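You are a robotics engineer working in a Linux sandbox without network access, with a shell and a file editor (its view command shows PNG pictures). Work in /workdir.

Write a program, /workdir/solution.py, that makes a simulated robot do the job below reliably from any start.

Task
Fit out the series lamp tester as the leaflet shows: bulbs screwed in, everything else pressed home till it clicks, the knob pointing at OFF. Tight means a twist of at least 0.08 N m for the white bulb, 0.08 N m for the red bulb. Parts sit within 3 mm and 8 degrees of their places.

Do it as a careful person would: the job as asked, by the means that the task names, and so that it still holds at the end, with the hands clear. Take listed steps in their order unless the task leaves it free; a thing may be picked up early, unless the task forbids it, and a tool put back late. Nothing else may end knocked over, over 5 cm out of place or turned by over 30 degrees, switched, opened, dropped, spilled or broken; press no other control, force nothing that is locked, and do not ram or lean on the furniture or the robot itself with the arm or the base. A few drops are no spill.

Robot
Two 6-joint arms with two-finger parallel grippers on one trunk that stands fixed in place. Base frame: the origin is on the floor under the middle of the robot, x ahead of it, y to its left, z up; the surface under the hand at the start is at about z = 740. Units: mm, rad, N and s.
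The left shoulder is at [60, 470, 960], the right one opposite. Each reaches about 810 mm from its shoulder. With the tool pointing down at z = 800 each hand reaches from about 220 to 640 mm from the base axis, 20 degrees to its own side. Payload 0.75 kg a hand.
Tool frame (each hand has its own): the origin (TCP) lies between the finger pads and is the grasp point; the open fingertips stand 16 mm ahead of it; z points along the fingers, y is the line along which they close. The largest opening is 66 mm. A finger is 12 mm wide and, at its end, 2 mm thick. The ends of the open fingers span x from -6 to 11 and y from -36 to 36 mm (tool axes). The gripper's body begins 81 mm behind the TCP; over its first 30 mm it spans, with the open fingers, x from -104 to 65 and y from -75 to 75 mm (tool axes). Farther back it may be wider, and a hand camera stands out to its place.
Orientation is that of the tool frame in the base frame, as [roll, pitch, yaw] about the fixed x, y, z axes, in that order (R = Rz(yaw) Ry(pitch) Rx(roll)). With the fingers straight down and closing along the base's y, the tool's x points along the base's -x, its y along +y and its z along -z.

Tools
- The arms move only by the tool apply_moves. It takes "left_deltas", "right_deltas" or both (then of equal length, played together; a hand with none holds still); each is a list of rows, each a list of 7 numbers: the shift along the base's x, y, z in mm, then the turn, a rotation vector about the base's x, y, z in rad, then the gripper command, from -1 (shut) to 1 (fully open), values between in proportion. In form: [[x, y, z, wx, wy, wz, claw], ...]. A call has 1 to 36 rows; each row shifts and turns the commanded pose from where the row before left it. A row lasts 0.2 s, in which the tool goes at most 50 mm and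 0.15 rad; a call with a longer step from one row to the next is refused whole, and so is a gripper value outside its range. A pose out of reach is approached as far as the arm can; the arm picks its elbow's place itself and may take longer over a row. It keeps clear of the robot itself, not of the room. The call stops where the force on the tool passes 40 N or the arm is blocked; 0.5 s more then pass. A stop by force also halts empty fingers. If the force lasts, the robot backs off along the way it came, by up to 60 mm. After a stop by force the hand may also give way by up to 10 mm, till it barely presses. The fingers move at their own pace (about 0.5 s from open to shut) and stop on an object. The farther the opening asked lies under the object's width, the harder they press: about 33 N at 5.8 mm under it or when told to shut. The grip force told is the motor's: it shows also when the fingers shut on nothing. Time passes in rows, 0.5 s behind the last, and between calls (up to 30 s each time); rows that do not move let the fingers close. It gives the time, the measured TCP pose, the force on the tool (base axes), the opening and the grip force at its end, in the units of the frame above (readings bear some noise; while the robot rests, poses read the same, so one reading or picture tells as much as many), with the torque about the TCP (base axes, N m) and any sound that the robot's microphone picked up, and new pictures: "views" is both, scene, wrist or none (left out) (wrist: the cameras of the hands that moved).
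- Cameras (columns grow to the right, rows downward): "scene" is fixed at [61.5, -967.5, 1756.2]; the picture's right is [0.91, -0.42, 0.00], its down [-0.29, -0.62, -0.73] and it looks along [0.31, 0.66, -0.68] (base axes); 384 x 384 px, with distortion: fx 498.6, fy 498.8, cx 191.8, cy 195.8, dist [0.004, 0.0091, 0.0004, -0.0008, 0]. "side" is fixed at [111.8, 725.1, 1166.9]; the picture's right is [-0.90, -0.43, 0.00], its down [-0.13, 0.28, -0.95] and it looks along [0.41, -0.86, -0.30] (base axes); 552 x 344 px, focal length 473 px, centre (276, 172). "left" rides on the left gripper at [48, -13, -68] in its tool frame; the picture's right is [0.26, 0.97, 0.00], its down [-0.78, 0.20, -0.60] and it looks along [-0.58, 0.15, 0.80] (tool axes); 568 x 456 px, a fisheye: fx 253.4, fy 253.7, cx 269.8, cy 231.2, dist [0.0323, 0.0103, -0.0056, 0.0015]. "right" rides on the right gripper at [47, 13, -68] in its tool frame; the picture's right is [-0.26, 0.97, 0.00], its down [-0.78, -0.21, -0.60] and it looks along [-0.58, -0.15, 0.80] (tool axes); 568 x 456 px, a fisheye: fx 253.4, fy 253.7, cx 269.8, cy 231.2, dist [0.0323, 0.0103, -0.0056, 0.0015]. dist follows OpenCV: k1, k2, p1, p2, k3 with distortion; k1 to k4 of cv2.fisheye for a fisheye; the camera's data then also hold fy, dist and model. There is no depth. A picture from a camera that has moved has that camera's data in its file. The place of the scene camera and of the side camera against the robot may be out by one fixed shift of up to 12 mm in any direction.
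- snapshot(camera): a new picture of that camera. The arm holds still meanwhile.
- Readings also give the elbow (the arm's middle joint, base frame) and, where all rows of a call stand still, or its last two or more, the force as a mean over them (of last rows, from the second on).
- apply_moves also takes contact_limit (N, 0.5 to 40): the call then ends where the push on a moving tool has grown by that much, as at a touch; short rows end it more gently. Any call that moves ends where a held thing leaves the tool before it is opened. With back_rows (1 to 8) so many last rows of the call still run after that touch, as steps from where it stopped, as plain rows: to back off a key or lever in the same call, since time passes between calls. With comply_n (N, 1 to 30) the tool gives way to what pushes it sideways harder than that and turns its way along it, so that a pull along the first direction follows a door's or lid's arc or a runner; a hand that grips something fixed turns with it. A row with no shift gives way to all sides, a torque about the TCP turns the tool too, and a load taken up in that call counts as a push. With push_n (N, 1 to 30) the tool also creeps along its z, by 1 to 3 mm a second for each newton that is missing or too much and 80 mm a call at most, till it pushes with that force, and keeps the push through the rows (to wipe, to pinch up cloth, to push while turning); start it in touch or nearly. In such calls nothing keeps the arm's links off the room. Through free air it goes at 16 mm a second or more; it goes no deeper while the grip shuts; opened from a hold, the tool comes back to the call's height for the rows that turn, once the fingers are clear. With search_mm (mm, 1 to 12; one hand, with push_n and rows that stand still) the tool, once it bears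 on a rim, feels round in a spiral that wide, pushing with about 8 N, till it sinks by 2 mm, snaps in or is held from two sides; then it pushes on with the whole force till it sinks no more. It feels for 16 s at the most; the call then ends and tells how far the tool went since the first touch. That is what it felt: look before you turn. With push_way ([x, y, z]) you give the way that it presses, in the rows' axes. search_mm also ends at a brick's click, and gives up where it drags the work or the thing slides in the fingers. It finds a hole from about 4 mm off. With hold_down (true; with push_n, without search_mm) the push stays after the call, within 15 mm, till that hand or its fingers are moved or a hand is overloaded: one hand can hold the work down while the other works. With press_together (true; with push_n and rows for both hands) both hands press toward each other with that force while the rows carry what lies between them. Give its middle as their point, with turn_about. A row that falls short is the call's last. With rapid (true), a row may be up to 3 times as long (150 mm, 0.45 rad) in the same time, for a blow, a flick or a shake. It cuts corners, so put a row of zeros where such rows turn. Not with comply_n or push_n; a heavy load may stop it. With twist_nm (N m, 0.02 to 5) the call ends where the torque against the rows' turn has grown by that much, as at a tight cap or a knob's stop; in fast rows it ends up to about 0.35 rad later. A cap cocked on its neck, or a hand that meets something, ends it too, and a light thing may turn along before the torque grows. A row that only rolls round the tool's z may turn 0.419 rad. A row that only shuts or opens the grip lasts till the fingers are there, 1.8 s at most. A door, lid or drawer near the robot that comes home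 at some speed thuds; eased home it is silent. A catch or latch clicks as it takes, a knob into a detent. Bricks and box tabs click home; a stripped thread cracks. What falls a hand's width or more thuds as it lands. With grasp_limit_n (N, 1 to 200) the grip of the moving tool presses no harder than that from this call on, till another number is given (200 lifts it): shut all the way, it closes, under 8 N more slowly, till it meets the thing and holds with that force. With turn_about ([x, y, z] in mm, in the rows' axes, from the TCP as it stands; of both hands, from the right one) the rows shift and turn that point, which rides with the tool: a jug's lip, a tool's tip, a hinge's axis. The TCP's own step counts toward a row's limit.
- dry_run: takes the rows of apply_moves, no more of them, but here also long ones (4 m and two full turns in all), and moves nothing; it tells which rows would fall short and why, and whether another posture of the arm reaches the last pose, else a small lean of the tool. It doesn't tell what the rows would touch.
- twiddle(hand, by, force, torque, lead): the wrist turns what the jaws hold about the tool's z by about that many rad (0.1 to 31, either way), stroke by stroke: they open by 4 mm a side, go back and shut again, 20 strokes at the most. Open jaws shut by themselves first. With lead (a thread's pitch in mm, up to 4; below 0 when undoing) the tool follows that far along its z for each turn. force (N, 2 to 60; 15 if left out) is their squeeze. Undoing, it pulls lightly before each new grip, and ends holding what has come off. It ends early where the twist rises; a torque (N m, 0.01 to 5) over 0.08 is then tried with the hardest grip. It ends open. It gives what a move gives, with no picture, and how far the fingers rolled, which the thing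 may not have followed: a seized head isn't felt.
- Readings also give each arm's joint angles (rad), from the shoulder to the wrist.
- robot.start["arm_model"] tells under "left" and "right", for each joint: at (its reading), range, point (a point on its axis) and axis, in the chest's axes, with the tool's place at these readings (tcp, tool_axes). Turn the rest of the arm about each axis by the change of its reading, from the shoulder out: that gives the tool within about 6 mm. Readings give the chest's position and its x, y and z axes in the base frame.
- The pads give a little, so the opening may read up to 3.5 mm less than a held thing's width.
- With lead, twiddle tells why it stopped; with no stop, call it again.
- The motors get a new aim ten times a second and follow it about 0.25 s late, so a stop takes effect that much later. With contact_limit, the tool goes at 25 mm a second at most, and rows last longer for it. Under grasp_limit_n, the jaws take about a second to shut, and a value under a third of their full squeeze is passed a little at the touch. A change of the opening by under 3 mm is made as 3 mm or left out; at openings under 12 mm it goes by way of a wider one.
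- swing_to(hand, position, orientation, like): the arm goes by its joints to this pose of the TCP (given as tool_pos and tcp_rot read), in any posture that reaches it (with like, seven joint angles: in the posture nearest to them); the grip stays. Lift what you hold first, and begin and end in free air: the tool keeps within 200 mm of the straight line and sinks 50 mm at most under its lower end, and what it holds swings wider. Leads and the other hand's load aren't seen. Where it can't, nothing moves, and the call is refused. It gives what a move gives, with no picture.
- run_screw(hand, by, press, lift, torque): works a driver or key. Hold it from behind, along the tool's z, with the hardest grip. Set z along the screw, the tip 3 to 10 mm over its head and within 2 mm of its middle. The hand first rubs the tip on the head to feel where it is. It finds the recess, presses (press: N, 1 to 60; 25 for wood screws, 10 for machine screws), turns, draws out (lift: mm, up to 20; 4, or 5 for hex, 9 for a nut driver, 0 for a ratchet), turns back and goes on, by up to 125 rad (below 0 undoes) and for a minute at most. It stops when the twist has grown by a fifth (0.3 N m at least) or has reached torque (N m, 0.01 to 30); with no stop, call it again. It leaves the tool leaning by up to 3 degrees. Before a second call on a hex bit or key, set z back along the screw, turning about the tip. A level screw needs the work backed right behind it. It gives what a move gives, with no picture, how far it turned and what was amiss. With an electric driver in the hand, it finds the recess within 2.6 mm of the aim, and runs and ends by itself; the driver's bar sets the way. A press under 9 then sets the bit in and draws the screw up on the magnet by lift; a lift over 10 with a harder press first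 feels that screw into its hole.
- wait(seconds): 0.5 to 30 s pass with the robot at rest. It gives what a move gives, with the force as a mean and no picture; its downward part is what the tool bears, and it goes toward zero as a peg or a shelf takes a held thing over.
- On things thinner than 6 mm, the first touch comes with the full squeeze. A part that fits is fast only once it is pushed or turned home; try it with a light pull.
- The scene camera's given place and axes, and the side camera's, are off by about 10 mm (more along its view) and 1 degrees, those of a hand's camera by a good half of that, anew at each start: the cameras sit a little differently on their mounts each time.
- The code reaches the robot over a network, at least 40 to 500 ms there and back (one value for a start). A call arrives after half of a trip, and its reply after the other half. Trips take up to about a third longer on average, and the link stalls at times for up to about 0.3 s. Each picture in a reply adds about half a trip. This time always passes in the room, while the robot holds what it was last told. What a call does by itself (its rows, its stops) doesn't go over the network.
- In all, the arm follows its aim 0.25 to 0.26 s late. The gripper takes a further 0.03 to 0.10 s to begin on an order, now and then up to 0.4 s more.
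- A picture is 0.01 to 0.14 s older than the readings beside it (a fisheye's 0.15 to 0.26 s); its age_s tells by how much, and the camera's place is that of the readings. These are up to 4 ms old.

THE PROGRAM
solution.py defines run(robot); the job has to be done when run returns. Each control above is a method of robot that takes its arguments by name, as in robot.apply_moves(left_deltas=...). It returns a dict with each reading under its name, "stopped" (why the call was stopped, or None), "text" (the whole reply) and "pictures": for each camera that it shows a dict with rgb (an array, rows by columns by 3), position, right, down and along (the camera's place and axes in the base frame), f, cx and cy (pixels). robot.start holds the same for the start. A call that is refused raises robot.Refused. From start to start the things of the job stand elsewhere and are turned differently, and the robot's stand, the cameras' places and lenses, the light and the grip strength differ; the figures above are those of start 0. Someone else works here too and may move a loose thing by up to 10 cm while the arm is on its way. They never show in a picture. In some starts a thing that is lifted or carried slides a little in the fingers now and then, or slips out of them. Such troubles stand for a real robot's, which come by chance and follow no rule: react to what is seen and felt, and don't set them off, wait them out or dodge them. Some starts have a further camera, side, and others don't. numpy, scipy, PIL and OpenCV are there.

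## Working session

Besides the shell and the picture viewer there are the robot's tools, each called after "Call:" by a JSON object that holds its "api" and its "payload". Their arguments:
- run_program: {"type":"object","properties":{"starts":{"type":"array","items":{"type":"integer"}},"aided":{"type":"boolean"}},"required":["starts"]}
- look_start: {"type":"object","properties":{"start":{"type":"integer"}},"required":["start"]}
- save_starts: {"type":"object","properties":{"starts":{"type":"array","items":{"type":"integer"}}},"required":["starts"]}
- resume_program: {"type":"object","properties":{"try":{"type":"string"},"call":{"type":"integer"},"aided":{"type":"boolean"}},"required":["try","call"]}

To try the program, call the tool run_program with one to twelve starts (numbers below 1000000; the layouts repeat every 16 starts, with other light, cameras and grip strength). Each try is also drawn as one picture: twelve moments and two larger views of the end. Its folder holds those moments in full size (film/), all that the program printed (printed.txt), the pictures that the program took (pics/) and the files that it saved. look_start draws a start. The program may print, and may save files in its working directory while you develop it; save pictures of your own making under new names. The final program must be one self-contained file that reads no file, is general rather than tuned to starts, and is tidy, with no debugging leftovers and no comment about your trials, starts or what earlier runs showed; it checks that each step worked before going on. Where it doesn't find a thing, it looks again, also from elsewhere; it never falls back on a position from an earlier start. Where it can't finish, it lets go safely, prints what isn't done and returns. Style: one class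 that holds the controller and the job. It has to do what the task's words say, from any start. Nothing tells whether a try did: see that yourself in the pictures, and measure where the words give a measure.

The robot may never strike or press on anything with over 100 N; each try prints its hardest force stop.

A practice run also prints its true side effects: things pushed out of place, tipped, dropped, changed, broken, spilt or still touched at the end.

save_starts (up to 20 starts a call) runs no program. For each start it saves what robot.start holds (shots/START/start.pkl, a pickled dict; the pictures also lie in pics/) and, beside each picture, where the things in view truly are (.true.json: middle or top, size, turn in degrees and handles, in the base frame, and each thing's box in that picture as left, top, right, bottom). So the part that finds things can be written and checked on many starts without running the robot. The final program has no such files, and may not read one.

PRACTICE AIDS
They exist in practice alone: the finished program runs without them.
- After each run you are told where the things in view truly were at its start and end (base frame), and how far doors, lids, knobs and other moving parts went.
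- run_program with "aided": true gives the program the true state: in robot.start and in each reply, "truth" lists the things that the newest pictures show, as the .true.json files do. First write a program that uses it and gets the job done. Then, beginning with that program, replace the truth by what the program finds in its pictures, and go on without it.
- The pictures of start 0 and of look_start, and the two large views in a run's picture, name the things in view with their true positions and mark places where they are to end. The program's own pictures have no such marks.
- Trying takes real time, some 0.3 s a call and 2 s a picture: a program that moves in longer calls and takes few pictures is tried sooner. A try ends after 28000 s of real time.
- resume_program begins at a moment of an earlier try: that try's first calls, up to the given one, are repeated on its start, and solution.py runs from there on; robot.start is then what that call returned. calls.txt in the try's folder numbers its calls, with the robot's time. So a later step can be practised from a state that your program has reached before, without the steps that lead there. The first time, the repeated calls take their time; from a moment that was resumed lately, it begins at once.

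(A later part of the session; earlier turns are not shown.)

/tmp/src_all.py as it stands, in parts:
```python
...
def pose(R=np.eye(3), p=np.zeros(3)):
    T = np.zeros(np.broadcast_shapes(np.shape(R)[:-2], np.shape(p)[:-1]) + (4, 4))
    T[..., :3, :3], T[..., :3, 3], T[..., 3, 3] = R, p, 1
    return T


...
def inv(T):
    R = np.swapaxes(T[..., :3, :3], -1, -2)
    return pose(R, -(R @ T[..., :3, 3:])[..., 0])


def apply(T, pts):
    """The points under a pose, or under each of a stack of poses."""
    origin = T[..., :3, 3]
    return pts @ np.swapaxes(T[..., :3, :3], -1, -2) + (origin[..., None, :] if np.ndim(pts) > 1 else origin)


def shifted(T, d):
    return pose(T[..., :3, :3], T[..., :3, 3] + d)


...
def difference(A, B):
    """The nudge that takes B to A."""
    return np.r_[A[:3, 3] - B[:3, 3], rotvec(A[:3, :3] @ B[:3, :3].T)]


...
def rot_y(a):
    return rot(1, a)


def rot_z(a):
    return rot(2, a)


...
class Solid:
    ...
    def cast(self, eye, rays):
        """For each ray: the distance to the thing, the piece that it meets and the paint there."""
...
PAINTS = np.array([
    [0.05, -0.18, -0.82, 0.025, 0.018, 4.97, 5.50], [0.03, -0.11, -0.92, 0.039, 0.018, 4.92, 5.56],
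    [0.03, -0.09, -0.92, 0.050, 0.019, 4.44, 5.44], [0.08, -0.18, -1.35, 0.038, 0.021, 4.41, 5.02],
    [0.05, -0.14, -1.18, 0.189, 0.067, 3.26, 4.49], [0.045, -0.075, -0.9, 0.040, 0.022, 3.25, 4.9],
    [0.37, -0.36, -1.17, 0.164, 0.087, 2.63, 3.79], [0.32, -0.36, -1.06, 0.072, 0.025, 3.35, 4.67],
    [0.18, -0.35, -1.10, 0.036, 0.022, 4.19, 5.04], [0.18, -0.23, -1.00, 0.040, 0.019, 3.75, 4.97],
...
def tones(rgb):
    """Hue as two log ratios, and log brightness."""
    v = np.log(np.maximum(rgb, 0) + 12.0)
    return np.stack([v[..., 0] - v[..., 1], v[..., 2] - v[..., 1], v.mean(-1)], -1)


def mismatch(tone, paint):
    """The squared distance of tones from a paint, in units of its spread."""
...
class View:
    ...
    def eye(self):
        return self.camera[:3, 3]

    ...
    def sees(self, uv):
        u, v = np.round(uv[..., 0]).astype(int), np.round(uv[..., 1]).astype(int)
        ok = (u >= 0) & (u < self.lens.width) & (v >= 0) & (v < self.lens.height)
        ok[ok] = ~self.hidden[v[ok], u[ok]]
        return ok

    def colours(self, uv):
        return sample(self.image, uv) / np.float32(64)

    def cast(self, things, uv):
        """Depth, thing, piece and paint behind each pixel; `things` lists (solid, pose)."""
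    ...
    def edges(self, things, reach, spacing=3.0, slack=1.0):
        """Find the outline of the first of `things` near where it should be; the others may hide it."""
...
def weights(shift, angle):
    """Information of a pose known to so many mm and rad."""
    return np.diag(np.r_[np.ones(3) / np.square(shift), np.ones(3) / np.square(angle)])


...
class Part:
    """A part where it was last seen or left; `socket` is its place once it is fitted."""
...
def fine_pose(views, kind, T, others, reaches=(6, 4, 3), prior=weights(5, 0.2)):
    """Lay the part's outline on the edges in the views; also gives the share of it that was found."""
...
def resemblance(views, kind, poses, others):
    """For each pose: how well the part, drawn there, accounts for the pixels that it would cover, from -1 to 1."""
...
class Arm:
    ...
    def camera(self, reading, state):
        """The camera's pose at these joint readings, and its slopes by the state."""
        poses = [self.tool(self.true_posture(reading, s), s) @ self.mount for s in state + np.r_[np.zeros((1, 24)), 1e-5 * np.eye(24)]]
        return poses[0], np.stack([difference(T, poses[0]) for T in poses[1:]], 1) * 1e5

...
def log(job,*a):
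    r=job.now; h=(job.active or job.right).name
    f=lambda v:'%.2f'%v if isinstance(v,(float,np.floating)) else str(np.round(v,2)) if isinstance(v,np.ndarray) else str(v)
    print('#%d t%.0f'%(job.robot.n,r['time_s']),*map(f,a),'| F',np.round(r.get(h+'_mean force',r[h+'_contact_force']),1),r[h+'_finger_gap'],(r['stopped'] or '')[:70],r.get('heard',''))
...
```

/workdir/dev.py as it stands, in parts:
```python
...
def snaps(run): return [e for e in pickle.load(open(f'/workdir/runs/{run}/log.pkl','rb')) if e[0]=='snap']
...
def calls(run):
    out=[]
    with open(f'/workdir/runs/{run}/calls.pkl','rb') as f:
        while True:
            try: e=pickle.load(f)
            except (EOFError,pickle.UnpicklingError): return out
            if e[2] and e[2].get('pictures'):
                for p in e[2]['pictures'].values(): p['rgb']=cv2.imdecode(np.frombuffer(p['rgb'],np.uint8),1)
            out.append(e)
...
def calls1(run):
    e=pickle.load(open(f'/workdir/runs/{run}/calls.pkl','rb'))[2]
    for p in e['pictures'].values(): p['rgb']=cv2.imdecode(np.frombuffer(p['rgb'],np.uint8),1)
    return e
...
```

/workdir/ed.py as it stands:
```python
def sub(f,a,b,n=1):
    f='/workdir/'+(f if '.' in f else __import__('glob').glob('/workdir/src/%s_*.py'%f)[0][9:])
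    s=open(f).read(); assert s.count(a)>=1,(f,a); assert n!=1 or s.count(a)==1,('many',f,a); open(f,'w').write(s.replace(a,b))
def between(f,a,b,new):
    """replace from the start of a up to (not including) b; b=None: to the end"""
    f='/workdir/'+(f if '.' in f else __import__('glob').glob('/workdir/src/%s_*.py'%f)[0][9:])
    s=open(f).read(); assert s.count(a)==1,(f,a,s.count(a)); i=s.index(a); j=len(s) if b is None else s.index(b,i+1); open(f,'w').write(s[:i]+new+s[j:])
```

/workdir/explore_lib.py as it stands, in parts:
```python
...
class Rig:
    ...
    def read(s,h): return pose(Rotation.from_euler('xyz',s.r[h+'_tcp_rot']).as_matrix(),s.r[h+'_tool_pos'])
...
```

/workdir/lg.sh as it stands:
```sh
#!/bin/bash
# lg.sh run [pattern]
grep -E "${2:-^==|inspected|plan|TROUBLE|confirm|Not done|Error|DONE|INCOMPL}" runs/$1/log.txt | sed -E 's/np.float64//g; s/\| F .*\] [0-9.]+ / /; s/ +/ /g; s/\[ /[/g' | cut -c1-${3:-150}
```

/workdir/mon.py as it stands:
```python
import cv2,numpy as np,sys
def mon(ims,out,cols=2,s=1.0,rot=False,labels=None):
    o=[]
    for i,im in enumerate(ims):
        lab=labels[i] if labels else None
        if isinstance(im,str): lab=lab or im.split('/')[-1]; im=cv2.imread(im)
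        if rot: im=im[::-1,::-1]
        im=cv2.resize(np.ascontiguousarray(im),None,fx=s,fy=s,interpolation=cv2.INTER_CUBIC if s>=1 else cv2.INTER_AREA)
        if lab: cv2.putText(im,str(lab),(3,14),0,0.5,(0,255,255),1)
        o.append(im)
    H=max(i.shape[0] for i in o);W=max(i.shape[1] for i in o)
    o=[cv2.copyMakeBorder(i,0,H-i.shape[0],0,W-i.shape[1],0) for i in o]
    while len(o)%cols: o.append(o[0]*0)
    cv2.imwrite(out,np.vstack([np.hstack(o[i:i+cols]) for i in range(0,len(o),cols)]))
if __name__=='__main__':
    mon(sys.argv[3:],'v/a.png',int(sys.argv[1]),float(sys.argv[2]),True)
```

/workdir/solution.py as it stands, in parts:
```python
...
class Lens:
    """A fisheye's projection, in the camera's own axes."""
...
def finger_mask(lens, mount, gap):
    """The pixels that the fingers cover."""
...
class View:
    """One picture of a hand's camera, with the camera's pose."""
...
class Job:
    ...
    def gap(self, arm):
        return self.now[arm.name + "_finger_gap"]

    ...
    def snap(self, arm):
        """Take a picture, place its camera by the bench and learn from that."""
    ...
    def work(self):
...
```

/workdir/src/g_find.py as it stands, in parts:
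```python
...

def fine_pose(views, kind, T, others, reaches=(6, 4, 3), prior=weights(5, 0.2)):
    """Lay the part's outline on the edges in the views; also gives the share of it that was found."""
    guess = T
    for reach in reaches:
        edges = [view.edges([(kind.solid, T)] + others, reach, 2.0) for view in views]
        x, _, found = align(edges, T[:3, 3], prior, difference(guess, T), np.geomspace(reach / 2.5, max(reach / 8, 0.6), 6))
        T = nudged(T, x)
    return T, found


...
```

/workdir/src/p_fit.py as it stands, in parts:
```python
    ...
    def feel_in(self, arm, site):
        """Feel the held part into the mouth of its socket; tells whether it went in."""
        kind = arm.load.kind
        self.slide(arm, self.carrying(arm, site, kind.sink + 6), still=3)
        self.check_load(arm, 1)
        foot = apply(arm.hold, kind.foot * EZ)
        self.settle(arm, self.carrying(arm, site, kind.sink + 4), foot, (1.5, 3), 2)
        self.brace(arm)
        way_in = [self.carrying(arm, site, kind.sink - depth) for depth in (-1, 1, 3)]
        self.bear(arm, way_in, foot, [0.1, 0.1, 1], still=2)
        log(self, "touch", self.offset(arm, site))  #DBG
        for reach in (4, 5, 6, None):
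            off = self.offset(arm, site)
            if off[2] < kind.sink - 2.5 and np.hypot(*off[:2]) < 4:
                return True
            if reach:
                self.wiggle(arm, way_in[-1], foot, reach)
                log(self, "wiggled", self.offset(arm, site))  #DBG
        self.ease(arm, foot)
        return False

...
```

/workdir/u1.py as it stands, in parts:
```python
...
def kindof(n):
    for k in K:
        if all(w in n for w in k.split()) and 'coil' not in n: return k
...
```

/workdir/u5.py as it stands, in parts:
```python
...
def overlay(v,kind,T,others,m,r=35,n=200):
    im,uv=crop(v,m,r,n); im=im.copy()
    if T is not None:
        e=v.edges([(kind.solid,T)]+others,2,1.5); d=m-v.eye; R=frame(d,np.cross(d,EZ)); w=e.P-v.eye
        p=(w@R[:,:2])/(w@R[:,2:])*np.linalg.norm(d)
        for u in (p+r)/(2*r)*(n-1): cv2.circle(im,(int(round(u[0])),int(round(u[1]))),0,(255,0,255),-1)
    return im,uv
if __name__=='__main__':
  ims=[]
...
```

Call:
{"api": "run_program", "payload": {"starts": [32,33,37,39], "aided": true}}

```text
start 32: the program ran to its end; ended at 1642 s after 794 calls; force stops 0; side effects: none; picture: runs/024_start32/film.png
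truly, at the start (base frame, mm): white bulb middle [590.0, 219.0, 769.0], turned 25.0 degrees; red bulb middle [674.0, 241.0, 768.0], turned 176.0 degrees; china fuse carrier middle [670.0, -437.0, 757.0], turned -90.0 degrees; china fuse carrier middle [630.0, -365.0, 768.0], turned -90.0 degrees; yellow test capacitor middle [476.0, 185.0, 762.0], turned -76.0 degrees; blue test capacitor middle [415.0, 66.0, 760.0], turned 127.0 degrees; green test capacitor middle [389.0, 131.0, 757.0], turned 4.0 degrees; black shorting link middle [625.0, -310.0, 768.0], turned 12.0 degrees; black shorting link middle [443.0, -431.0, 753.0], turned -1.0 degrees; black shorting link middle [597.0, -407.0, 755.0], turned 175.0 degrees; regulator knob middle [501.0, -359.0, 758.0], turned -144.0 degrees; orange neon lens middle [526.0, -438.0, 748.0], turned 96.0 degrees; series lamp tester middle [560.0, -65.0, 782.0], turned -90.0 degrees; tester job board middle [560.0, -65.0, 753.0], turned -90.0 degrees
truly, at the end (base frame, mm): white bulb middle [611.0, 49.0, 831.0], turned 63.0 degrees; red bulb middle [611.0, -26.0, 831.0], turned 129.0 degrees; china fuse carrier middle [609.0, -181.0, 810.0], turned -90.0 degrees; china fuse carrier middle [609.0, -111.0, 810.0], turned -90.0 degrees; yellow test capacitor middle [513.0, 59.0, 815.0], turned 96.0 degrees; blue test capacitor middle [514.0, 9.0, 815.0], turned 152.0 degrees; green test capacitor middle [514.0, -46.0, 815.0], turned 135.0 degrees; black shorting link middle [547.0, -111.0, 810.0], turned 89.0 degrees; black shorting link middle [477.0, -111.0, 810.0], turned 88.0 degrees; black shorting link middle [512.0, -111.0, 810.0], turned 88.0 degrees; regulator knob middle [504.0, -184.0, 802.0], turned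 -88.0 degrees; orange neon lens middle [563.0, -69.0, 801.0], turned -169.0 degrees; blue work t-shirt middle [528.0, -561.0, 780.0], its own corners (two of the hem, then the upper outer ends) [[433.0, -570.0, 742.0], [537.0, -544.0, 742.0], [447.0, -689.0, 752.0], [459.0, -503.0, 741.0]], the middle of its top edge [636.0, -594.0, 744.0], 12% lying open
#369 t731 TROUBLE out of reach | F [ 0.6 -0.6  1.2] 33.3  
DONE MB 279 cpu 53 t 1642.3

start 33: the program ran to its end; ended at 1865 s after 879 calls; force stops 0; side effects: none; picture: runs/024_start33/film.png
truly, at the start (base frame, mm): white bulb middle [721.0, 347.0, 760.0], turned -145.0 degrees; red bulb middle [729.0, 464.0, 760.0], turned 144.0 degrees; china fuse carrier middle [589.0, -275.0, 760.0], turned -105.0 degrees; china fuse carrier middle [575.0, -180.0, 760.0], turned 70.0 degrees; yellow test capacitor middle [362.0, 228.0, 752.0], turned 73.0 degrees; blue test capacitor middle [328.0, 353.0, 755.0], turned -57.0 degrees; green test capacitor middle [508.0, 439.0, 766.0], turned 57.0 degrees; black shorting link middle [469.0, -187.0, 755.0], turned -25.0 degrees; black shorting link middle [518.0, -240.0, 755.0], turned -160.0 degrees; black shorting link middle [653.0, -157.0, 746.0], turned 16.0 degrees; regulator knob middle [422.0, -264.0, 758.0], turned -64.0 degrees; orange neon lens middle [420.0, -220.0, 757.0], turned -90.0 degrees; series lamp tester middle [510.0, 85.0, 782.0], turned -90.0 degrees; tester job board middle [510.0, 85.0, 753.0], turned -90.0 degrees; blue work t-shirt middle [477.0, -412.0, 784.0], its own corners (two of the hem, then the upper outer ends) [[384.0, -420.0, 743.0], [487.0, -394.0, 742.0], [396.0, -537.0, 752.0], [409.0, -353.0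, 741.0]], the middle of its top edge [586.0, -443.0, 744.0], 12% lying open
truly, at the end (base frame, mm): white bulb middle [560.0, 200.0, 831.0], turned 172.0 degrees; red bulb middle [560.0, 125.0, 831.0], turned 61.0 degrees; china fuse carrier middle [558.0, 40.0, 810.0], turned -90.0 degrees; china fuse carrier middle [558.0, -30.0, 810.0], turned 90.0 degrees; yellow test capacitor middle [463.0, 210.0, 815.0], turned 37.0 degrees; blue test capacitor middle [463.0, 160.0, 815.0], turned 170.0 degrees; green test capacitor middle [463.0, 105.0, 815.0], turned -109.0 degrees; black shorting link middle [461.0, 40.0, 810.0], turned 89.0 degrees; black shorting link middle [496.0, 40.0, 810.0], turned 90.0 degrees; black shorting link middle [426.0, 40.0, 810.0], turned 89.0 degrees; regulator knob middle [453.0, -33.0, 802.0], turned -87.0 degrees; orange neon lens middle [512.0, 82.0, 801.0], turned -45.0 degrees; blue work t-shirt middle [477.0, -412.0, 784.0], its own corners (two of the hem, then the upper outer ends) [[384.0, -420.0, 743.0], [487.0, -394.0, 742.0], [396.0, -537.0, 752.0], [409.0, -353.0, 741.0]], the middle of its top edge [586.0, -443.0, 744.0], 12% lying open
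#313 t607 TROUBLE: put down anyhow | F [ 1.8  0.7 -3.2] 54.8  
#406 t781 TROUBLE it doesn't click home | F [-0.4 -0.3 -2.3] 0.0  
#428 t830 TROUBLE there is no way to take it | F [-0.6 -0.3 -2.5] 0.0  
DONE MB 321 cpu 98 t 1864.6

start 37: the program ran to its end; ended at 2268 s after 940 calls; force stops 1, the hardest at 40 N; side effects: none; picture: runs/024_start37/film.png
truly, at the start (base frame, mm): white bulb middle [585.0, 160.0, 786.0], turned -90.0 degrees; red bulb middle [546.0, 232.0, 769.0], turned 93.0 degrees; china fuse carrier middle [602.0, -425.0, 760.0], turned -110.0 degrees; china fuse carrier middle [395.0, -399.0, 760.0], turned -170.0 degrees; yellow test capacitor middle [344.0, 167.0, 752.0], turned 47.0 degrees; blue test capacitor middle [272.0, 294.0, 755.0], turned -178.0 degrees; green test capacitor middle [344.0, 105.0, 757.0], turned -35.0 degrees; black shorting link middle [561.0, -325.0, 755.0], turned -106.0 degrees; black shorting link middle [377.0, -338.0, 753.0], turned -10.0 degrees; black shorting link middle [472.0, -347.0, 755.0], turned 0.0 degrees; regulator knob middle [450.0, -436.0, 754.0], turned 148.0 degrees; orange neon lens middle [446.0, -379.0, 757.0], turned 147.0 degrees; series lamp tester middle [510.0, -65.0, 782.0], turned -90.0 degrees; tester job board middle [510.0, -65.0, 753.0], turned -90.0 degrees; blue work t-shirt middle [477.0, -562.0, 784.0], its own corners (two of the hem, then the upper outer ends) [[383.0, -570.0, 743.0], [487.0, -544.0, 742.0], [396.0, -687.0, 752.0], [409.0, -503.0, 741.0]], the middle of its top edge [586.0, -594.0, 744.0], 12% lying open; tester leaflet middle [769.0, 60.0, 873.0], turned -88.0 degrees
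truly, at the end (base frame, mm): white bulb middle [558.0, 53.0, 831.0], turned -74.0 degrees; red bulb middle [560.0, -22.0, 831.0], turned 76.0 degrees; china fuse carrier middle [560.0, -107.0, 810.0], turned -89.0 degrees; china fuse carrier middle [562.0, -177.0, 810.0], turned -89.0 degrees; yellow test capacitor middle [461.0, 61.0, 815.0], turned 84.0 degrees; blue test capacitor middle [462.0, 11.0, 815.0], turned 94.0 degrees; green test capacitor middle [463.0, -44.0, 815.0], turned 102.0 degrees; black shorting link middle [428.0, -110.0, 810.0], turned 91.0 degrees; black shorting link middle [463.0, -109.0, 810.0], turned 91.0 degrees; black shorting link middle [498.0, -108.0, 810.0], turned 91.0 degrees; regulator knob middle [457.0, -182.0, 802.0], turned -86.0 degrees; orange neon lens middle [513.0, -66.0, 801.0], turned 65.0 degrees; blue work t-shirt middle [477.0, -562.0, 784.0], its own corners (two of the hem, then the upper outer ends) [[383.0, -570.0, 743.0], [487.0, -544.0, 742.0], [396.0, -687.0, 752.0], [409.0, -503.0, 741.0]], the middle of its top edge [586.0, -594.0, 744.0], 12% lying open
#247 t597 TROUBLE it is no longer where it was | F [ 2.2  0.1 -2.2] 45.6  
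#272 t659 TROUBLE the fingers did not close on it | F [-2.2 -0.8  2. ] 51.2  
#505 t1229 TROUBLE it didn't find its socket | F [ 2.4 -3.6  2.1] 33.3  
#618 t1549 TROUBLE it didn't find its socket | F [-2.   2.5  0.9] 28.2  
DONE MB 320 cpu 93 t 2267.6

start 39: the program ran to its end; ended at 1859 s after 830 calls; force stops 1, the hardest at 40 N; side effects: none; picture: runs/024_start39/film.png
truly, at the start (base frame, mm): white bulb middle [635.0, 210.0, 786.0], turned -90.0 degrees; red bulb middle [601.0, 313.0, 769.0], turned -100.0 degrees; china fuse carrier middle [617.0, -362.0, 760.0], turned -119.0 degrees; china fuse carrier middle [671.0, -271.0, 760.0], turned 6.0 degrees; yellow test capacitor middle [487.0, 420.0, 753.0], turned 42.0 degrees; blue test capacitor middle [406.0, 137.0, 755.0], turned -165.0 degrees; green test capacitor middle [541.0, 203.0, 766.0], turned -129.0 degrees; black shorting link middle [527.0, -280.0, 755.0], turned 121.0 degrees; black shorting link middle [426.0, -312.0, 750.0], turned -87.0 degrees; black shorting link middle [443.0, -365.0, 755.0], turned 9.0 degrees; regulator knob middle [501.0, -318.0, 758.0], turned -172.0 degrees; orange neon lens middle [696.0, -360.0, 748.0], turned -43.0 degrees; series lamp tester middle [560.0, -15.0, 782.0], turned -90.0 degrees; tester job board middle [560.0, -15.0, 753.0], turned -90.0 degrees
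truly, at the end (base frame, mm): white bulb middle [601.0, 108.0, 831.0], turned -88.0 degrees; red bulb middle [604.0, 33.0, 831.0], turned 27.0 degrees; china fuse carrier middle [610.0, -122.0, 810.0], turned -87.0 degrees; china fuse carrier middle [607.0, -52.0, 810.0], turned 93.0 degrees; yellow test capacitor middle [503.0, 113.0, 815.0], turned 99.0 degrees; blue test capacitor middle [506.0, 63.0, 815.0], turned 170.0 degrees; green test capacitor middle [508.0, 8.0, 815.0], turned 177.0 degrees; black shorting link middle [509.0, -57.0, 810.0], turned 93.0 degrees; black shorting link middle [544.0, -55.0, 810.0], turned 93.0 degrees; black shorting link middle [474.0, -59.0, 810.0], turned 93.0 degrees; regulator knob middle [505.0, -130.0, 802.0], turned -83.0 degrees; orange neon lens middle [558.0, -13.0, 801.0], turned 1.0 degrees; blue work t-shirt middle [527.0, -512.0, 784.0], its own corners (two of the hem, then the upper outer ends) [[433.0, -520.0, 743.0], [537.0, -494.0, 742.0], [446.0, -637.0, 752.0], [459.0, -453.0, 741.0]], the middle of its top edge [636.0, -544.0, 744.0], 12% lying open
#175 t394 TROUBLE it doesn't click home | F [ 5.3  3.8 -1. ] 0.0  
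#589 t1282 TROUBLE it slipped out of the fingers | F [ 1.8 -0.2 -2.2] 0.0 stopped in row 7 (left hand): the he#760 t1671 TROUBLE it doesn't go down its thread | F [-6.1  5.8  0.6] 59.1  
DONE MB 279 cpu 66 t 1859.1
```

```bash
cd /workdir; cp -r src src_bak7
./lg.sh 024_start33 '^#(3[0-9][0-9]|4[0-4][0-9]) ' 130 | sed -n '22,75p'
```

```text
#344 t675 push 11 4 [0.56 0.29 6.27] 0.02 
#345 t676 push 15 7.50 [0.88 0.24 5.53] 0.02 
#346 t678 eased [0.86 1.08 5.65] 
#348 t680 press with right [0.44 0.44 -0.79] 0.06 5.65 
#355 t693 tip on [1.05 3.33 4.67] 0.02 
#356 t695 push 10 6 [0.17 2.92 3.93] 0.01 
#357 t696 push 14 11.00 [-1.26 4.54 1.18] 0.01 
#358 t698 push 18 15.60 [0.11 2.93 -0.75] 0.01 snap
#364 t710 confirm 0.11 0.26 0.30 0.32 0.22 (err [0. -0. -0.] tilt 0/0) 
#368 t717 inspected [('fuse', (0.67)), ('white bulb', (0.01))] (err [-0. 0. -0.] tilt 90/90) 
#368 t717 plan fuse 1.95 right [0.06 0.49 -0.87] [True] 
#370 t724 before the grip [-0.25 -0. -0.41 0.01 0. -0. ] 0.66 0.87 0.55 
#372 t727 at the grip [-0.59 0.47 -0.15] 0.00 
#373 t729 gap 54.80 56 
#375 t731 in hand [0.05 0.49 0.42 -0.01 0.01 -0. ] 0.72 or [-8.17 -0.03 12.37 -0. -0.24 0. ] 0.32 0.57 (err [-0. 0. -1.] tilt 89/8
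#377 t738 in hand [0.06 -0.09 0.04 0. 0.02 0. ] 0.13 or [-1.05 -0. 11.99 -0.01 0.49 0. ] 0.19 0.53 (err [0. -0. -1.] tilt 0/1) 
#379 t740 in hand [0.73 0.05 0.18 0. -0.01 -0.01] 0.01 or [-4.69 -0.43 -7.26 0.01 -0.22 -0.01] 0.07 0.57 (err [1. 10. -12.] tilt 1
#382 t745 touch [1.76 -0.48 9.26] 
#383 t747 push 7 3 [0.11 0.39 3.65] 0.01 
#384 t748 push 11 5.80 [0.38 0.48 3.62] 0.01 
#385 t750 push 15 10.80 [0.85 0.7 3.42] 0.01 
#386 t751 eased [3.46 0.41 4.07] 
#388 t754 press with right [0.48 0.13 -0.87] 0.02 4.06 
#392 t762 tip on [1.15 0.48 2.88] 0.00 
#393 t764 push 10 6 [-2.65 -3.39 -11.78] 0.03 
#394 t766 push 14 18 [-5.76 -6.13 -23.04] 0.05 
#396 t768 press with right [0.48 0.13 -0.87] 0.02 4.06 
#402 t775 tip on [1.31 2.14 5.76] 0.02 
#403 t777 push 10 6 [-2.31 -1.57 -9.55] 0.02 
#404 t778 push 14 18 [-6.5 -4.68 -23.09] 0.04 
#406 t781 TROUBLE it doesn't click home 
#410 t788 inspected [('fuse', 0.0), ('white bulb', 0.0)] 
#412 t793 inspected [('fuse', 0.0), ('white bulb', 0.0)] 
#414 t798 inspected [('fuse', 0.0), ('white bulb', 0.0)] 
#424 t818 inspected [('fuse', (0.19)), ('white bulb', (0.02))] (err [139. -93. -40.] tilt 68/180) 
#426 t825 inspected [('fuse', (0.09)), ('white bulb', (0.01))] (err [144. -97. -51.] tilt 23/180) 
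#428 t830 inspected [('fuse', (0.11)), ('white bulb', (0.02))] (err [138. -98. -48.] tilt 6/180) 
#428 t830 plan fuse inf left [-0. 1. 0.01] [] 
#428 t830 TROUBLE there is no way to take it 
#432 t839 inspected [('fuse', (0.15)), ('white bulb', (0.01))] (err [140. -92. -58.] tilt 1/180) 
#434 t846 inspected [('fuse', (0.1)), ('white bulb', (0.02))] (err [140. -108. -58.] tilt 1/180) 
#436 t852 inspected [('fuse', (0.1)), ('white bulb', (0.02))] (err [138. -87. -48.] tilt 6/180) 
#446 t872 inspected [('fuse', (0.09)), ('white bulb', (0.01))] (err [141. -90. -59.] tilt 1/180) 
#448 t879 inspected [('fuse', (0.09)), ('white bulb', (0.01))] (err [135. -98. -45.] tilt 3/180) 
```

View /workdir/runs/024_start39/film.png

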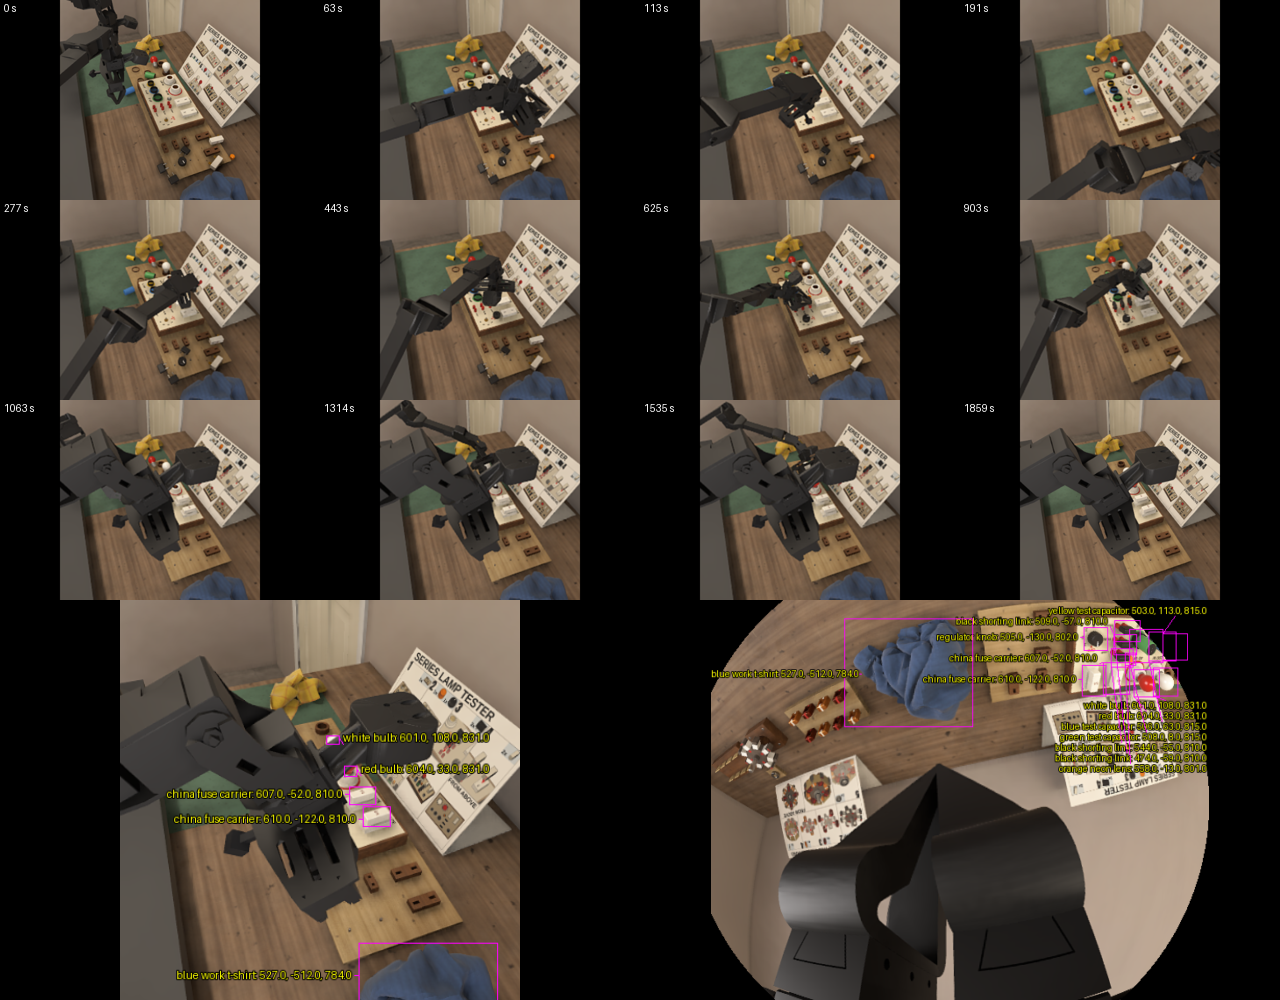

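```bash
cd /workdir; cat > rp.py <<'E'
"""rp.py run [n0 n1]: replays a run with its own code; saves what every snap saw to runs/X/snaps.pkl"""
import sys,pickle,glob,gzip,io,os,contextlib
run=sys.argv[1]; src=open(f'/workdir/runs/{run}/solution.py').read(); exec(compile(src,'sol','exec'))
run=sys.argv[1]
class Done(BaseException): pass
def stream():
    with open(f'/workdir/runs/{run}/calls.pkl','rb') as f:
        while True:
            try: e=pickle.load(f)
            except (EOFError,pickle.UnpicklingError): raise Done()
            if e[0]!='note': yield e
class Replay:
    class Refused(Exception): pass
    def __init__(s): s.it=stream(); s.n=-1; s.truth=None; s.start=s.next()[2]
    def next(s):
        e=next(s.it); s.n+=1
        if e[2].get('truth'): s.truth=e[2]['truth']
        for p in (e[2].get('pictures') or {}).values(): s.png=p['rgb']; p['rgb']=cv2.imdecode(np.frombuffer(p['rgb'],np.uint8),1)
        return e
    def __getattr__(s,name):
        def call(**kw):
            e=s.next(); assert e[0]==name,(s.n,name,e[0]); return e[2]
        return call
robot=Replay(); job=Job(robot); checkpoint=lambda job:None; snap=Job.snap; out=open(f'/workdir/runs/{run}/snaps.pkl','wb')
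def keep(self,arm):
    v=snap(self,arm); fr=sys._getframe(1); names=[]
    while fr: names.append(fr.f_code.co_name); fr=fr.f_back
    pickle.dump(dict(n=robot.n,by=names[:5],hand=arm.name,png=robot.png,camera=v.camera,mount=arm.mount,gap=self.gap(arm),gain=arm.gain,found=v.found,hold=arm.hold if arm.load else None,
        load=self.parts.index(arm.load) if arm.load else None,parts=[(p.kind.name,p.pose,p.socket is not None) for p in self.parts],truth=robot.truth,tester=robot.__dict__.get('tester')),out); return v
Job.snap=keep
try:
    with contextlib.redirect_stdout(io.StringIO()): job.work()
except Done: pass
print(run,robot.n)
E
cat >> dev.py <<'E'
def shots(run,by=None,lo=0,hi=10**9):
    """the snaps of a replayed run (rp.py)"""
    lens={h:Lens(p) for h,p in calls1(run)['pictures'].items() if h in('left','right')}
    with open(f'/workdir/runs/{run}/snaps.pkl','rb') as f:
        while True:
            try: s=pickle.load(f)
            except EOFError: return
            if lo<=s['n']<=hi and (by is None or by in s['by']):
                L=lens[s['hand']]; s['view']=View(cv2.imdecode(np.frombuffer(s['png'],np.uint8),1),L,s['camera'],finger_mask(L,s['mount'],round(s['gap'])),s['gain']); yield s
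E
time (for r in 32 33; do python3 rp.py 024_start$r; done & for r in 37 39; do python3 rp.py 024_start$r; done; wait)
cat runs/024*/log.txt | grep "in hand" | sed -E 's/\[[^]]*\]//g' | awk '{print $5}' | sort -n | awk '{a[NR]=$1} END{print NR,a[1],a[3],a[int(NR*.05)],a[int(NR*.1)],a[int(NR*.25)],a[int(NR*.5)]}'
```

```text
024_start32 794
024_start37 940
024_start33 879
024_start39 830
192 0.00 0.00 0.06 0.12 0.18 0.29
real	3m54.605s
user	7m41.077s
sys	0m1.596s
```

```bash
cd /workdir; ls runs/024_start3*/snaps.pkl
cat > x1.py <<'E'
from u5 import *
RUNS=['024_start%d'%i for i in (32,33,37,39)]
def parts_of(s): return [Part(K[n],T) for n,T,_ in s['parts']]
def inhand(s):
    P=parts_of(s); part=P.pop(s['load']); v=s['view']; tool=v.camera@inv(s['mount']); return v,part,P,tool,SC+[p.thing for p in P]
if __name__=='__main__':
  ims=[]
  for run in RUNS:
    low={int(l.split()[0][1:]):float(l.split(']')[1].split()[0]) for l in open(f'runs/{run}/log.txt') if 'in hand' in l}
    for s in shots(run,'check_load'):
        if low[s['n']]<0.125:
            v,part,P,tool,oth=inhand(s); T=tool@s['hold']; im,uv=overlay(v,part.kind,T,oth,T[:3,3],45,200)
            cv2.putText(im,'%s #%d %.2f'%(run[-2:],s['n'],low[s['n']]),(2,12),0,0.45,(0,255,255)); ims.append(im)
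  mon(ims[:21],'v/a.png',7,1)
E
python3 x1.py
```

```text
runs/024_start32/snaps.pkl
runs/024_start33/snaps.pkl
runs/024_start37/snaps.pkl
runs/024_start39/snaps.pkl
```

View /workdir/v/a.png

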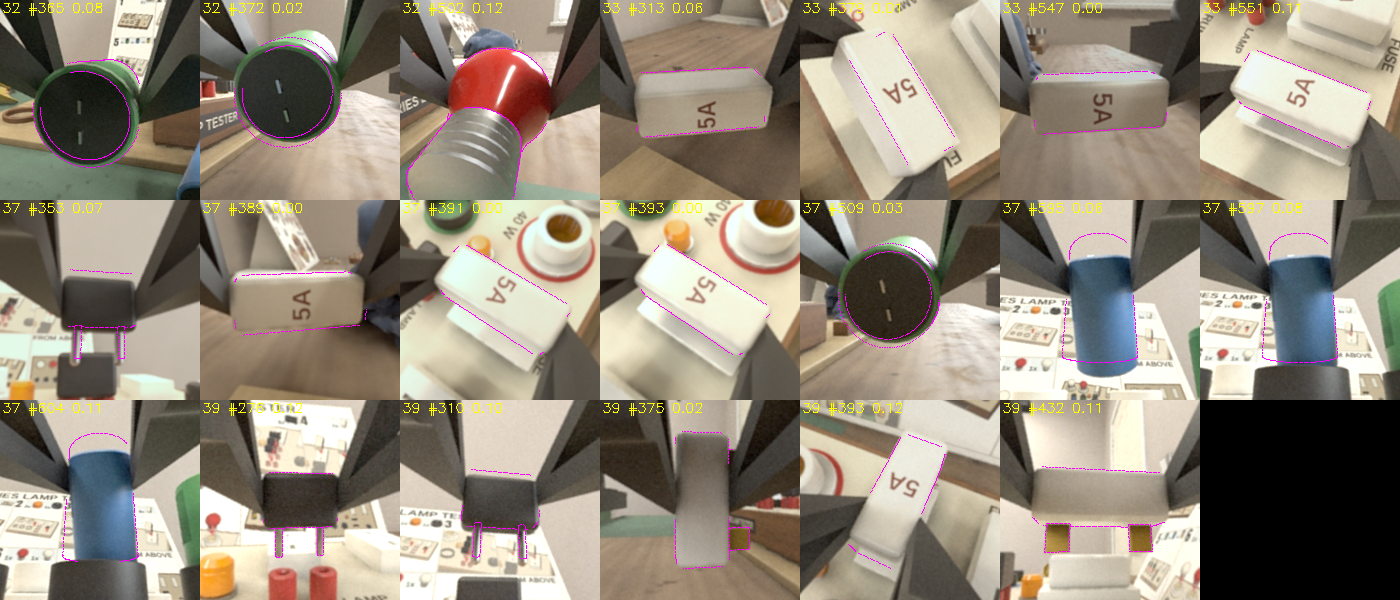

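```bash
cd /workdir; cat > x2.py <<'E'
from x1 import *
def true_of(s,kind,T):
    t0=s['tester']; 
    for t in s['truth']:
        if t['name']=='series lamp tester': t0=t
    Bi=inv(pose(rot_z(np.radians(t0['yaw']+90)),[*t0['centre'][:2],740.])); c=[t for t in s['truth'] if kindof(t['name'])==kind.name]
    if not c: return None
    t=min(c,key=lambda t:np.linalg.norm(apply(Bi,np.array(t['centre']))-mid(kind,T))); return apply(Bi,np.array(t['centre'])),t['tilt'],t['yaw']-t0['yaw']
def errs(kind,T,tr): return np.linalg.norm(mid(kind,T)-tr[0]),abs(np.degrees(np.arccos(T[2,2]))-tr[1])
if __name__=='__main__':
  # reference holds: from the truth's centre and tilt, refined on the picture
  out=[]
  for run in RUNS:
    for s in shots(run,'check_load'):
        v,part,P,tool,oth=inhand(s); kind=part.kind; tr=true_of(s,kind,tool@s['hold'])
        if tr is None: continue
        c=s['hold'][:3,3]; a=np.radians(np.arange(-40,41)); H=pose(rot_y(a),c-rot_y(a)@c)@s['hold']; T=tool@H
        k=(np.abs(np.degrees(np.arccos(T[:,2,2]))-tr[1])+0.15*np.degrees(np.abs(a))).argmin(); T=shifted(T[k],tr[0]-mid(kind,T[k]))
        d=difference(inv(tool)@T,s['hold']); del s['view']; s['run']=run; s['true']=tr; s['ref']=T; out.append(s)
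        if np.linalg.norm(d[:3])>3 or abs(d[4])>0.1: print(run[-2:],s['n'],s['by'][1],kind.name[:5],d[:3].round(0),'%.0f'%np.degrees(d[4]),end=' | ')
  pickle.dump(out,open('v/inhand.pkl','wb')); print(len(out))
E
python3 x2.py
```

```text
32 86 pick lens [-1. -1. -2.] -40 | 32 372 set_down green [-10.   1.  -6.] -31 | 33 316 set_down fuse [ 8. -1. -8.] -21 | 33 379 feel_in fuse [  1.  -1. -13.] -27 | 37 284 pick link [-4. -1.  2.] 3 | 37 288 feel_in link [-1. -1.  3.] -5 | 37 297 feel_in link [-2.  0.  2.] -7 | 37 489 feel_in green [-8. -0. -5.] -25 | 37 498 feel_in green [-7.  0. -5.] -25 | 37 509 set_down green [-8.  2. -5.] -24 | 37 595 insert blue  [2. 1. 9.] 26 | 37 597 feel_in blue  [2. 1. 9.] -28 | 37 604 feel_in blue  [1. 1. 7.] 23 | 37 612 feel_in blue  [1. 0. 7.] -19 | 37 621 set_down blue  [ 1. -1.  6.] -19 | 39 129 pick knob [ 3. -2. -1.] -4 | 39 131 insert knob [0. 1. 3.] 8 | 39 133 feel_in knob [ 6.  2. -7.] 8 | 39 336 insert link [ 2. -1. -2.] -2 | 192
```

```bash
cd /workdir; cat > x3.py <<'E'
from x2 import *
S=pickle.load(open('v/inhand.pkl','rb')); LENS={}
def load(s):
    if s['run'] not in LENS: LENS[s['run']]={h:Lens(p) for h,p in calls1(s['run'])['pictures'].items() if h in('left','right')}
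    L=LENS[s['run']][s['hand']]; s=dict(s); s['view']=View(cv2.imdecode(np.frombuffer(s['png'],np.uint8),1),L,s['camera'],finger_mask(L,s['mount'],round(s['gap'])),s['gain']); return s
if __name__=='__main__':
  for s in S:
    tool=s['camera']@inv(s['mount']); kind=K[s['parts'][s['load']][0]]
    if s['by'][1]=='pick': first=s['hold']
    d=inv(tool)[:3,:3]@(s['true'][0]-mid(kind,tool@first)); e=np.degrees(np.arccos((tool@first)[2,2]))-s['true'][1]
    if np.linalg.norm(d)>2.6 or abs(e)>5: print(s['run'][-2:],s['n'],s['by'][1][:4],kind.name[:5],d.round(0),'%.0f'%e,end=' | ')
E
python3 x3.py
```

```text
32 86 pick lens [-2. -1. -2.] 180 | 32 88 set_ lens [-3.  0. -1.] 7 | 32 523 inse red b [ 2. -1. -2.] -0 | 32 525 feel red b [ 2. -0. -3.] 0 | 33 280 inse link [ 2.  1. -0.] 1 | 33 527 pick fuse [ 2. -1. -2.] 0 | 33 529 set_ fuse [ 3. -0. -2.] -1 | 33 547 pick fuse [ 0.  2. -2.] -1 | 33 634 pick blue  [ 0. -3.  0.] 1 | 37 284 pick link [-4. -1.  2.] 3 | 37 286 inse link [-3. -0.  3.] 0 | 37 288 feel link [-4. -1.  3.] 0 | 37 297 feel link [-4.  0.  2.] -2 | 37 353 inse link [2. 0. 2.] 0 | 37 509 set_ green [-2.  2.  0.] -1 | 37 595 inse blue  [ 3. -0.  9.] -26 | 37 597 feel blue  [2. 0. 9.] -28 | 37 604 feel blue  [3. 0. 8.] -22 | 37 612 feel blue  [ 3. -0.  7.] -19 | 37 621 set_ blue  [ 4. -1.  6.] 18 | 39 129 pick knob [ 3. -2. -1.] 4 | 39 131 inse knob [ 2. -1.  3.] -8 | 39 133 feel knob [ 2. -2.  3.] -8 | 39 272 pick link [ 2. -0.  1.] 5 | 39 336 inse link [ 3.  0. -1.] -2 | 39 338 feel link [ 2.  0. -1.] -2 | 39 393 inse fuse [ 3. -0.  2.] -1 | 
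```

```bash
cd /workdir; python3 - <<'E'
from ed import *
sub('g','''def fine_pose(views, kind, T, others, reaches=(6, 4, 3), prior=weights(5, 0.2)):''','''def fine_pose(views, kind, T, others, reaches=(6, 4, 3), prior=weights(5, 0.2), slack=1.0):''')
sub('g','''edges = [view.edges([(kind.solid, T)] + others, reach, 2.0) for view in views]''','''edges = [view.edges([(kind.solid, T)] + others, reach, 2.0 + reach / 6, slack) for view in views]''')
E
cat > x4.py <<'E'
from x3 import *
rows={}; px={}
for s in S:
    s=load(s); v,part,P,tool,oth=inhand(s); kind=part.kind; r=[]
    if s['n']==86: continue
    axes=np.kron(np.eye(2),tool[:3,:3]); prior=axes@weights(np.array([1,.7,1])*1.5,np.array([.02,.04,.02]))@axes.T
    for slack in (1,2,4):
        T,f=fine_pose([v],kind,s['ref'],oth,(6,3),prior,slack); r+=[f,errs(kind,T,s['true'])[0]]
    r.append(resemblance([v],kind,T[None],oth)[0]); rows.setdefault(kind.name,[]).append(r)
    uv=v.lens.pixels[::4,::4].reshape(-1,2); uv=uv[v.sees(uv)]; p=v.cast([(kind.solid,T)],uv)[3]; ok=p>=0
    for d in ((5,0),(-5,0),(0,5),(0,-5)): ok&=v.cast([(kind.solid,T)],uv+d)[3]==p
    for q in np.unique(p[ok]): px.setdefault((kind.name[:5],q),[]).append(tones(v.colours(uv[ok&(p==q)])))
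for k,r in rows.items(): r=np.array(r); print(k[:5],len(r),'min',r.min(0)[[0,2,4,6]],'median',np.median(r,0)[[0,2,4,6]],'err max',r.max(0)[[1,3,5]])
for (k,p),L in px.items():
    X=np.concatenate(L); print(k,p,len(X),'mm',np.percentile(mismatch(X,p),[50,80,95]).round(),'light',np.percentile(X[:,2],[3,20,50,97]),PAINTS[p,5:],'hue',np.median(X[X[:,2]<np.percentile(X[:,2],20),:2],0),PAINTS[p,:2])
E
python3 x4.py
```

```text
lens 13 min [0.21 0.28 0.25 0.42] median [0.52 0.53 0.45 0.66] err max [0.73 1.25 1.23]
knob 20 min [0.29 0.37 0.32 0.52] median [0.45 0.44 0.37 0.77] err max [1.71 1.67 1.55]
link 41 min [0.17 0.22 0.21 0.35] median [0.42 0.43 0.38 0.72] err max [1.97 2.01 1.97]
fuse 34 min [ 0.17  0.18  0.18 -0.54] median [0.47 0.48 0.42 0.47] err max [1.3  1.36 1.37]
green 24 min [0.21 0.26 0.26 0.11] median [0.3  0.44 0.37 0.6 ] err max [1.53 1.53 1.97]
blue  19 min [0.25 0.3  0.24 0.58] median [0.52 0.63 0.47 0.91] err max [2.17 2.1  2.1 ]
yello 12 min [0.24 0.32 0.36 0.51] median [0.39 0.44 0.4  0.63] err max [2.11 2.11 1.93]
red b 16 min [0.17 0.19 0.2  0.37] median [0.48 0.46 0.43 0.68] err max [1.85 1.91 1.92]
white 12 min [0.33 0.37 0.35 0.42] median [0.45 0.48 0.44 0.66] err max [2.52 2.55 2.28]
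lens 12 1175 mm [ 1.  4. 11.] light [3.58 4.06 4.43 4.92] [3.81 4.92] hue [ 0.61 -1.24] [ 0.55 -1.26]
knob 5 5188 mm [1. 4. 9.] light [3.26 3.69 3.98 4.47] [3.25 4.9 ] hue [ 0.1  -0.13] [ 0.05 -0.08]
link 5 9005 mm [2. 4. 7.] light [3.48 3.68 3.88 4.48] [3.25 4.9 ] hue [ 0.12 -0.14] [ 0.05 -0.08]
fuse 1 15592 mm [ 4. 11. 33.] light [4.52 4.88 5.16 5.52] [4.92 5.56] hue [ 0.11 -0.17] [ 0.03 -0.11]
green 5 5929 mm [ 3. 13. 28.] light [3.04 3.39 4.32 4.7 ] [3.25 4.9 ] hue [-0.03 -0.18] [ 0.05 -0.08]
green 16 10307 mm [ 5. 12. 24.] light [3.77 4.21 4.4  5.07] [3.94 5.08] hue [-0.45 -0.6 ] [-0.46 -0.5 ]
blue  17 12874 mm [ 2.  4. 11.] light [3.95 4.33 4.59 5.22] [3.96 5.17] hue [-0.38  0.26] [-0.37  0.29]
yello 5 981 mm [ 3.  6. 17.] light [3.37 3.95 4.46 4.85] [3.25 4.9 ] hue [-0.01 -0.1 ] [ 0.05 -0.08]
yello 15 3108 mm [2. 4. 6.] light [3.77 4.27 4.53 5.1 ] [3.76 5.18] hue [ 0.25 -1.29] [ 0.21 -1.09]
red b 2 3667 mm [ 3. 11. 74.] light [4.22 4.49 4.7  5.37] [4.44 5.44] hue [ 0.06 -0.14] [ 0.03 -0.09]
red b 11 9684 mm [ 2.  5. 21.] light [3.41 3.89 4.15 5.14] [3.91 4.94] hue [ 1.39 -0.24] [ 1.05 -0.22]
white 1 8463 mm [ 1.  3. 15.] light [4.62 4.89 5.19 5.58] [4.92 5.56] hue [ 0.07 -0.18] [ 0.03 -0.11]
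fuse 14 419 mm [ 2.  4. 15.] light [3.9  4.16 4.46 5.33] [3.86 4.84] hue [ 0.33 -0.97] [ 0.3  -0.86]
white 2 1197 mm [ 2.  7. 12.] light [4.3  4.46 4.6  5.14] [4.44 5.44] hue [ 0.07 -0.17] [ 0.03 -0.09]
knob 2 1 mm [2. 2. 2.] light [5.2 5.2 5.2 5.2] [4.44 5.44] hue [nan nan] [ 0.03 -0.09]
numpy/_core/fromnumeric.py:3860: RuntimeWarning: Mean of empty slice.
  return _methods._mean(a, axis=axis, dtype=dtype,
numpy/_core/_methods.py:136: RuntimeWarning: invalid value encountered in divide
  ret = um.true_divide(
```

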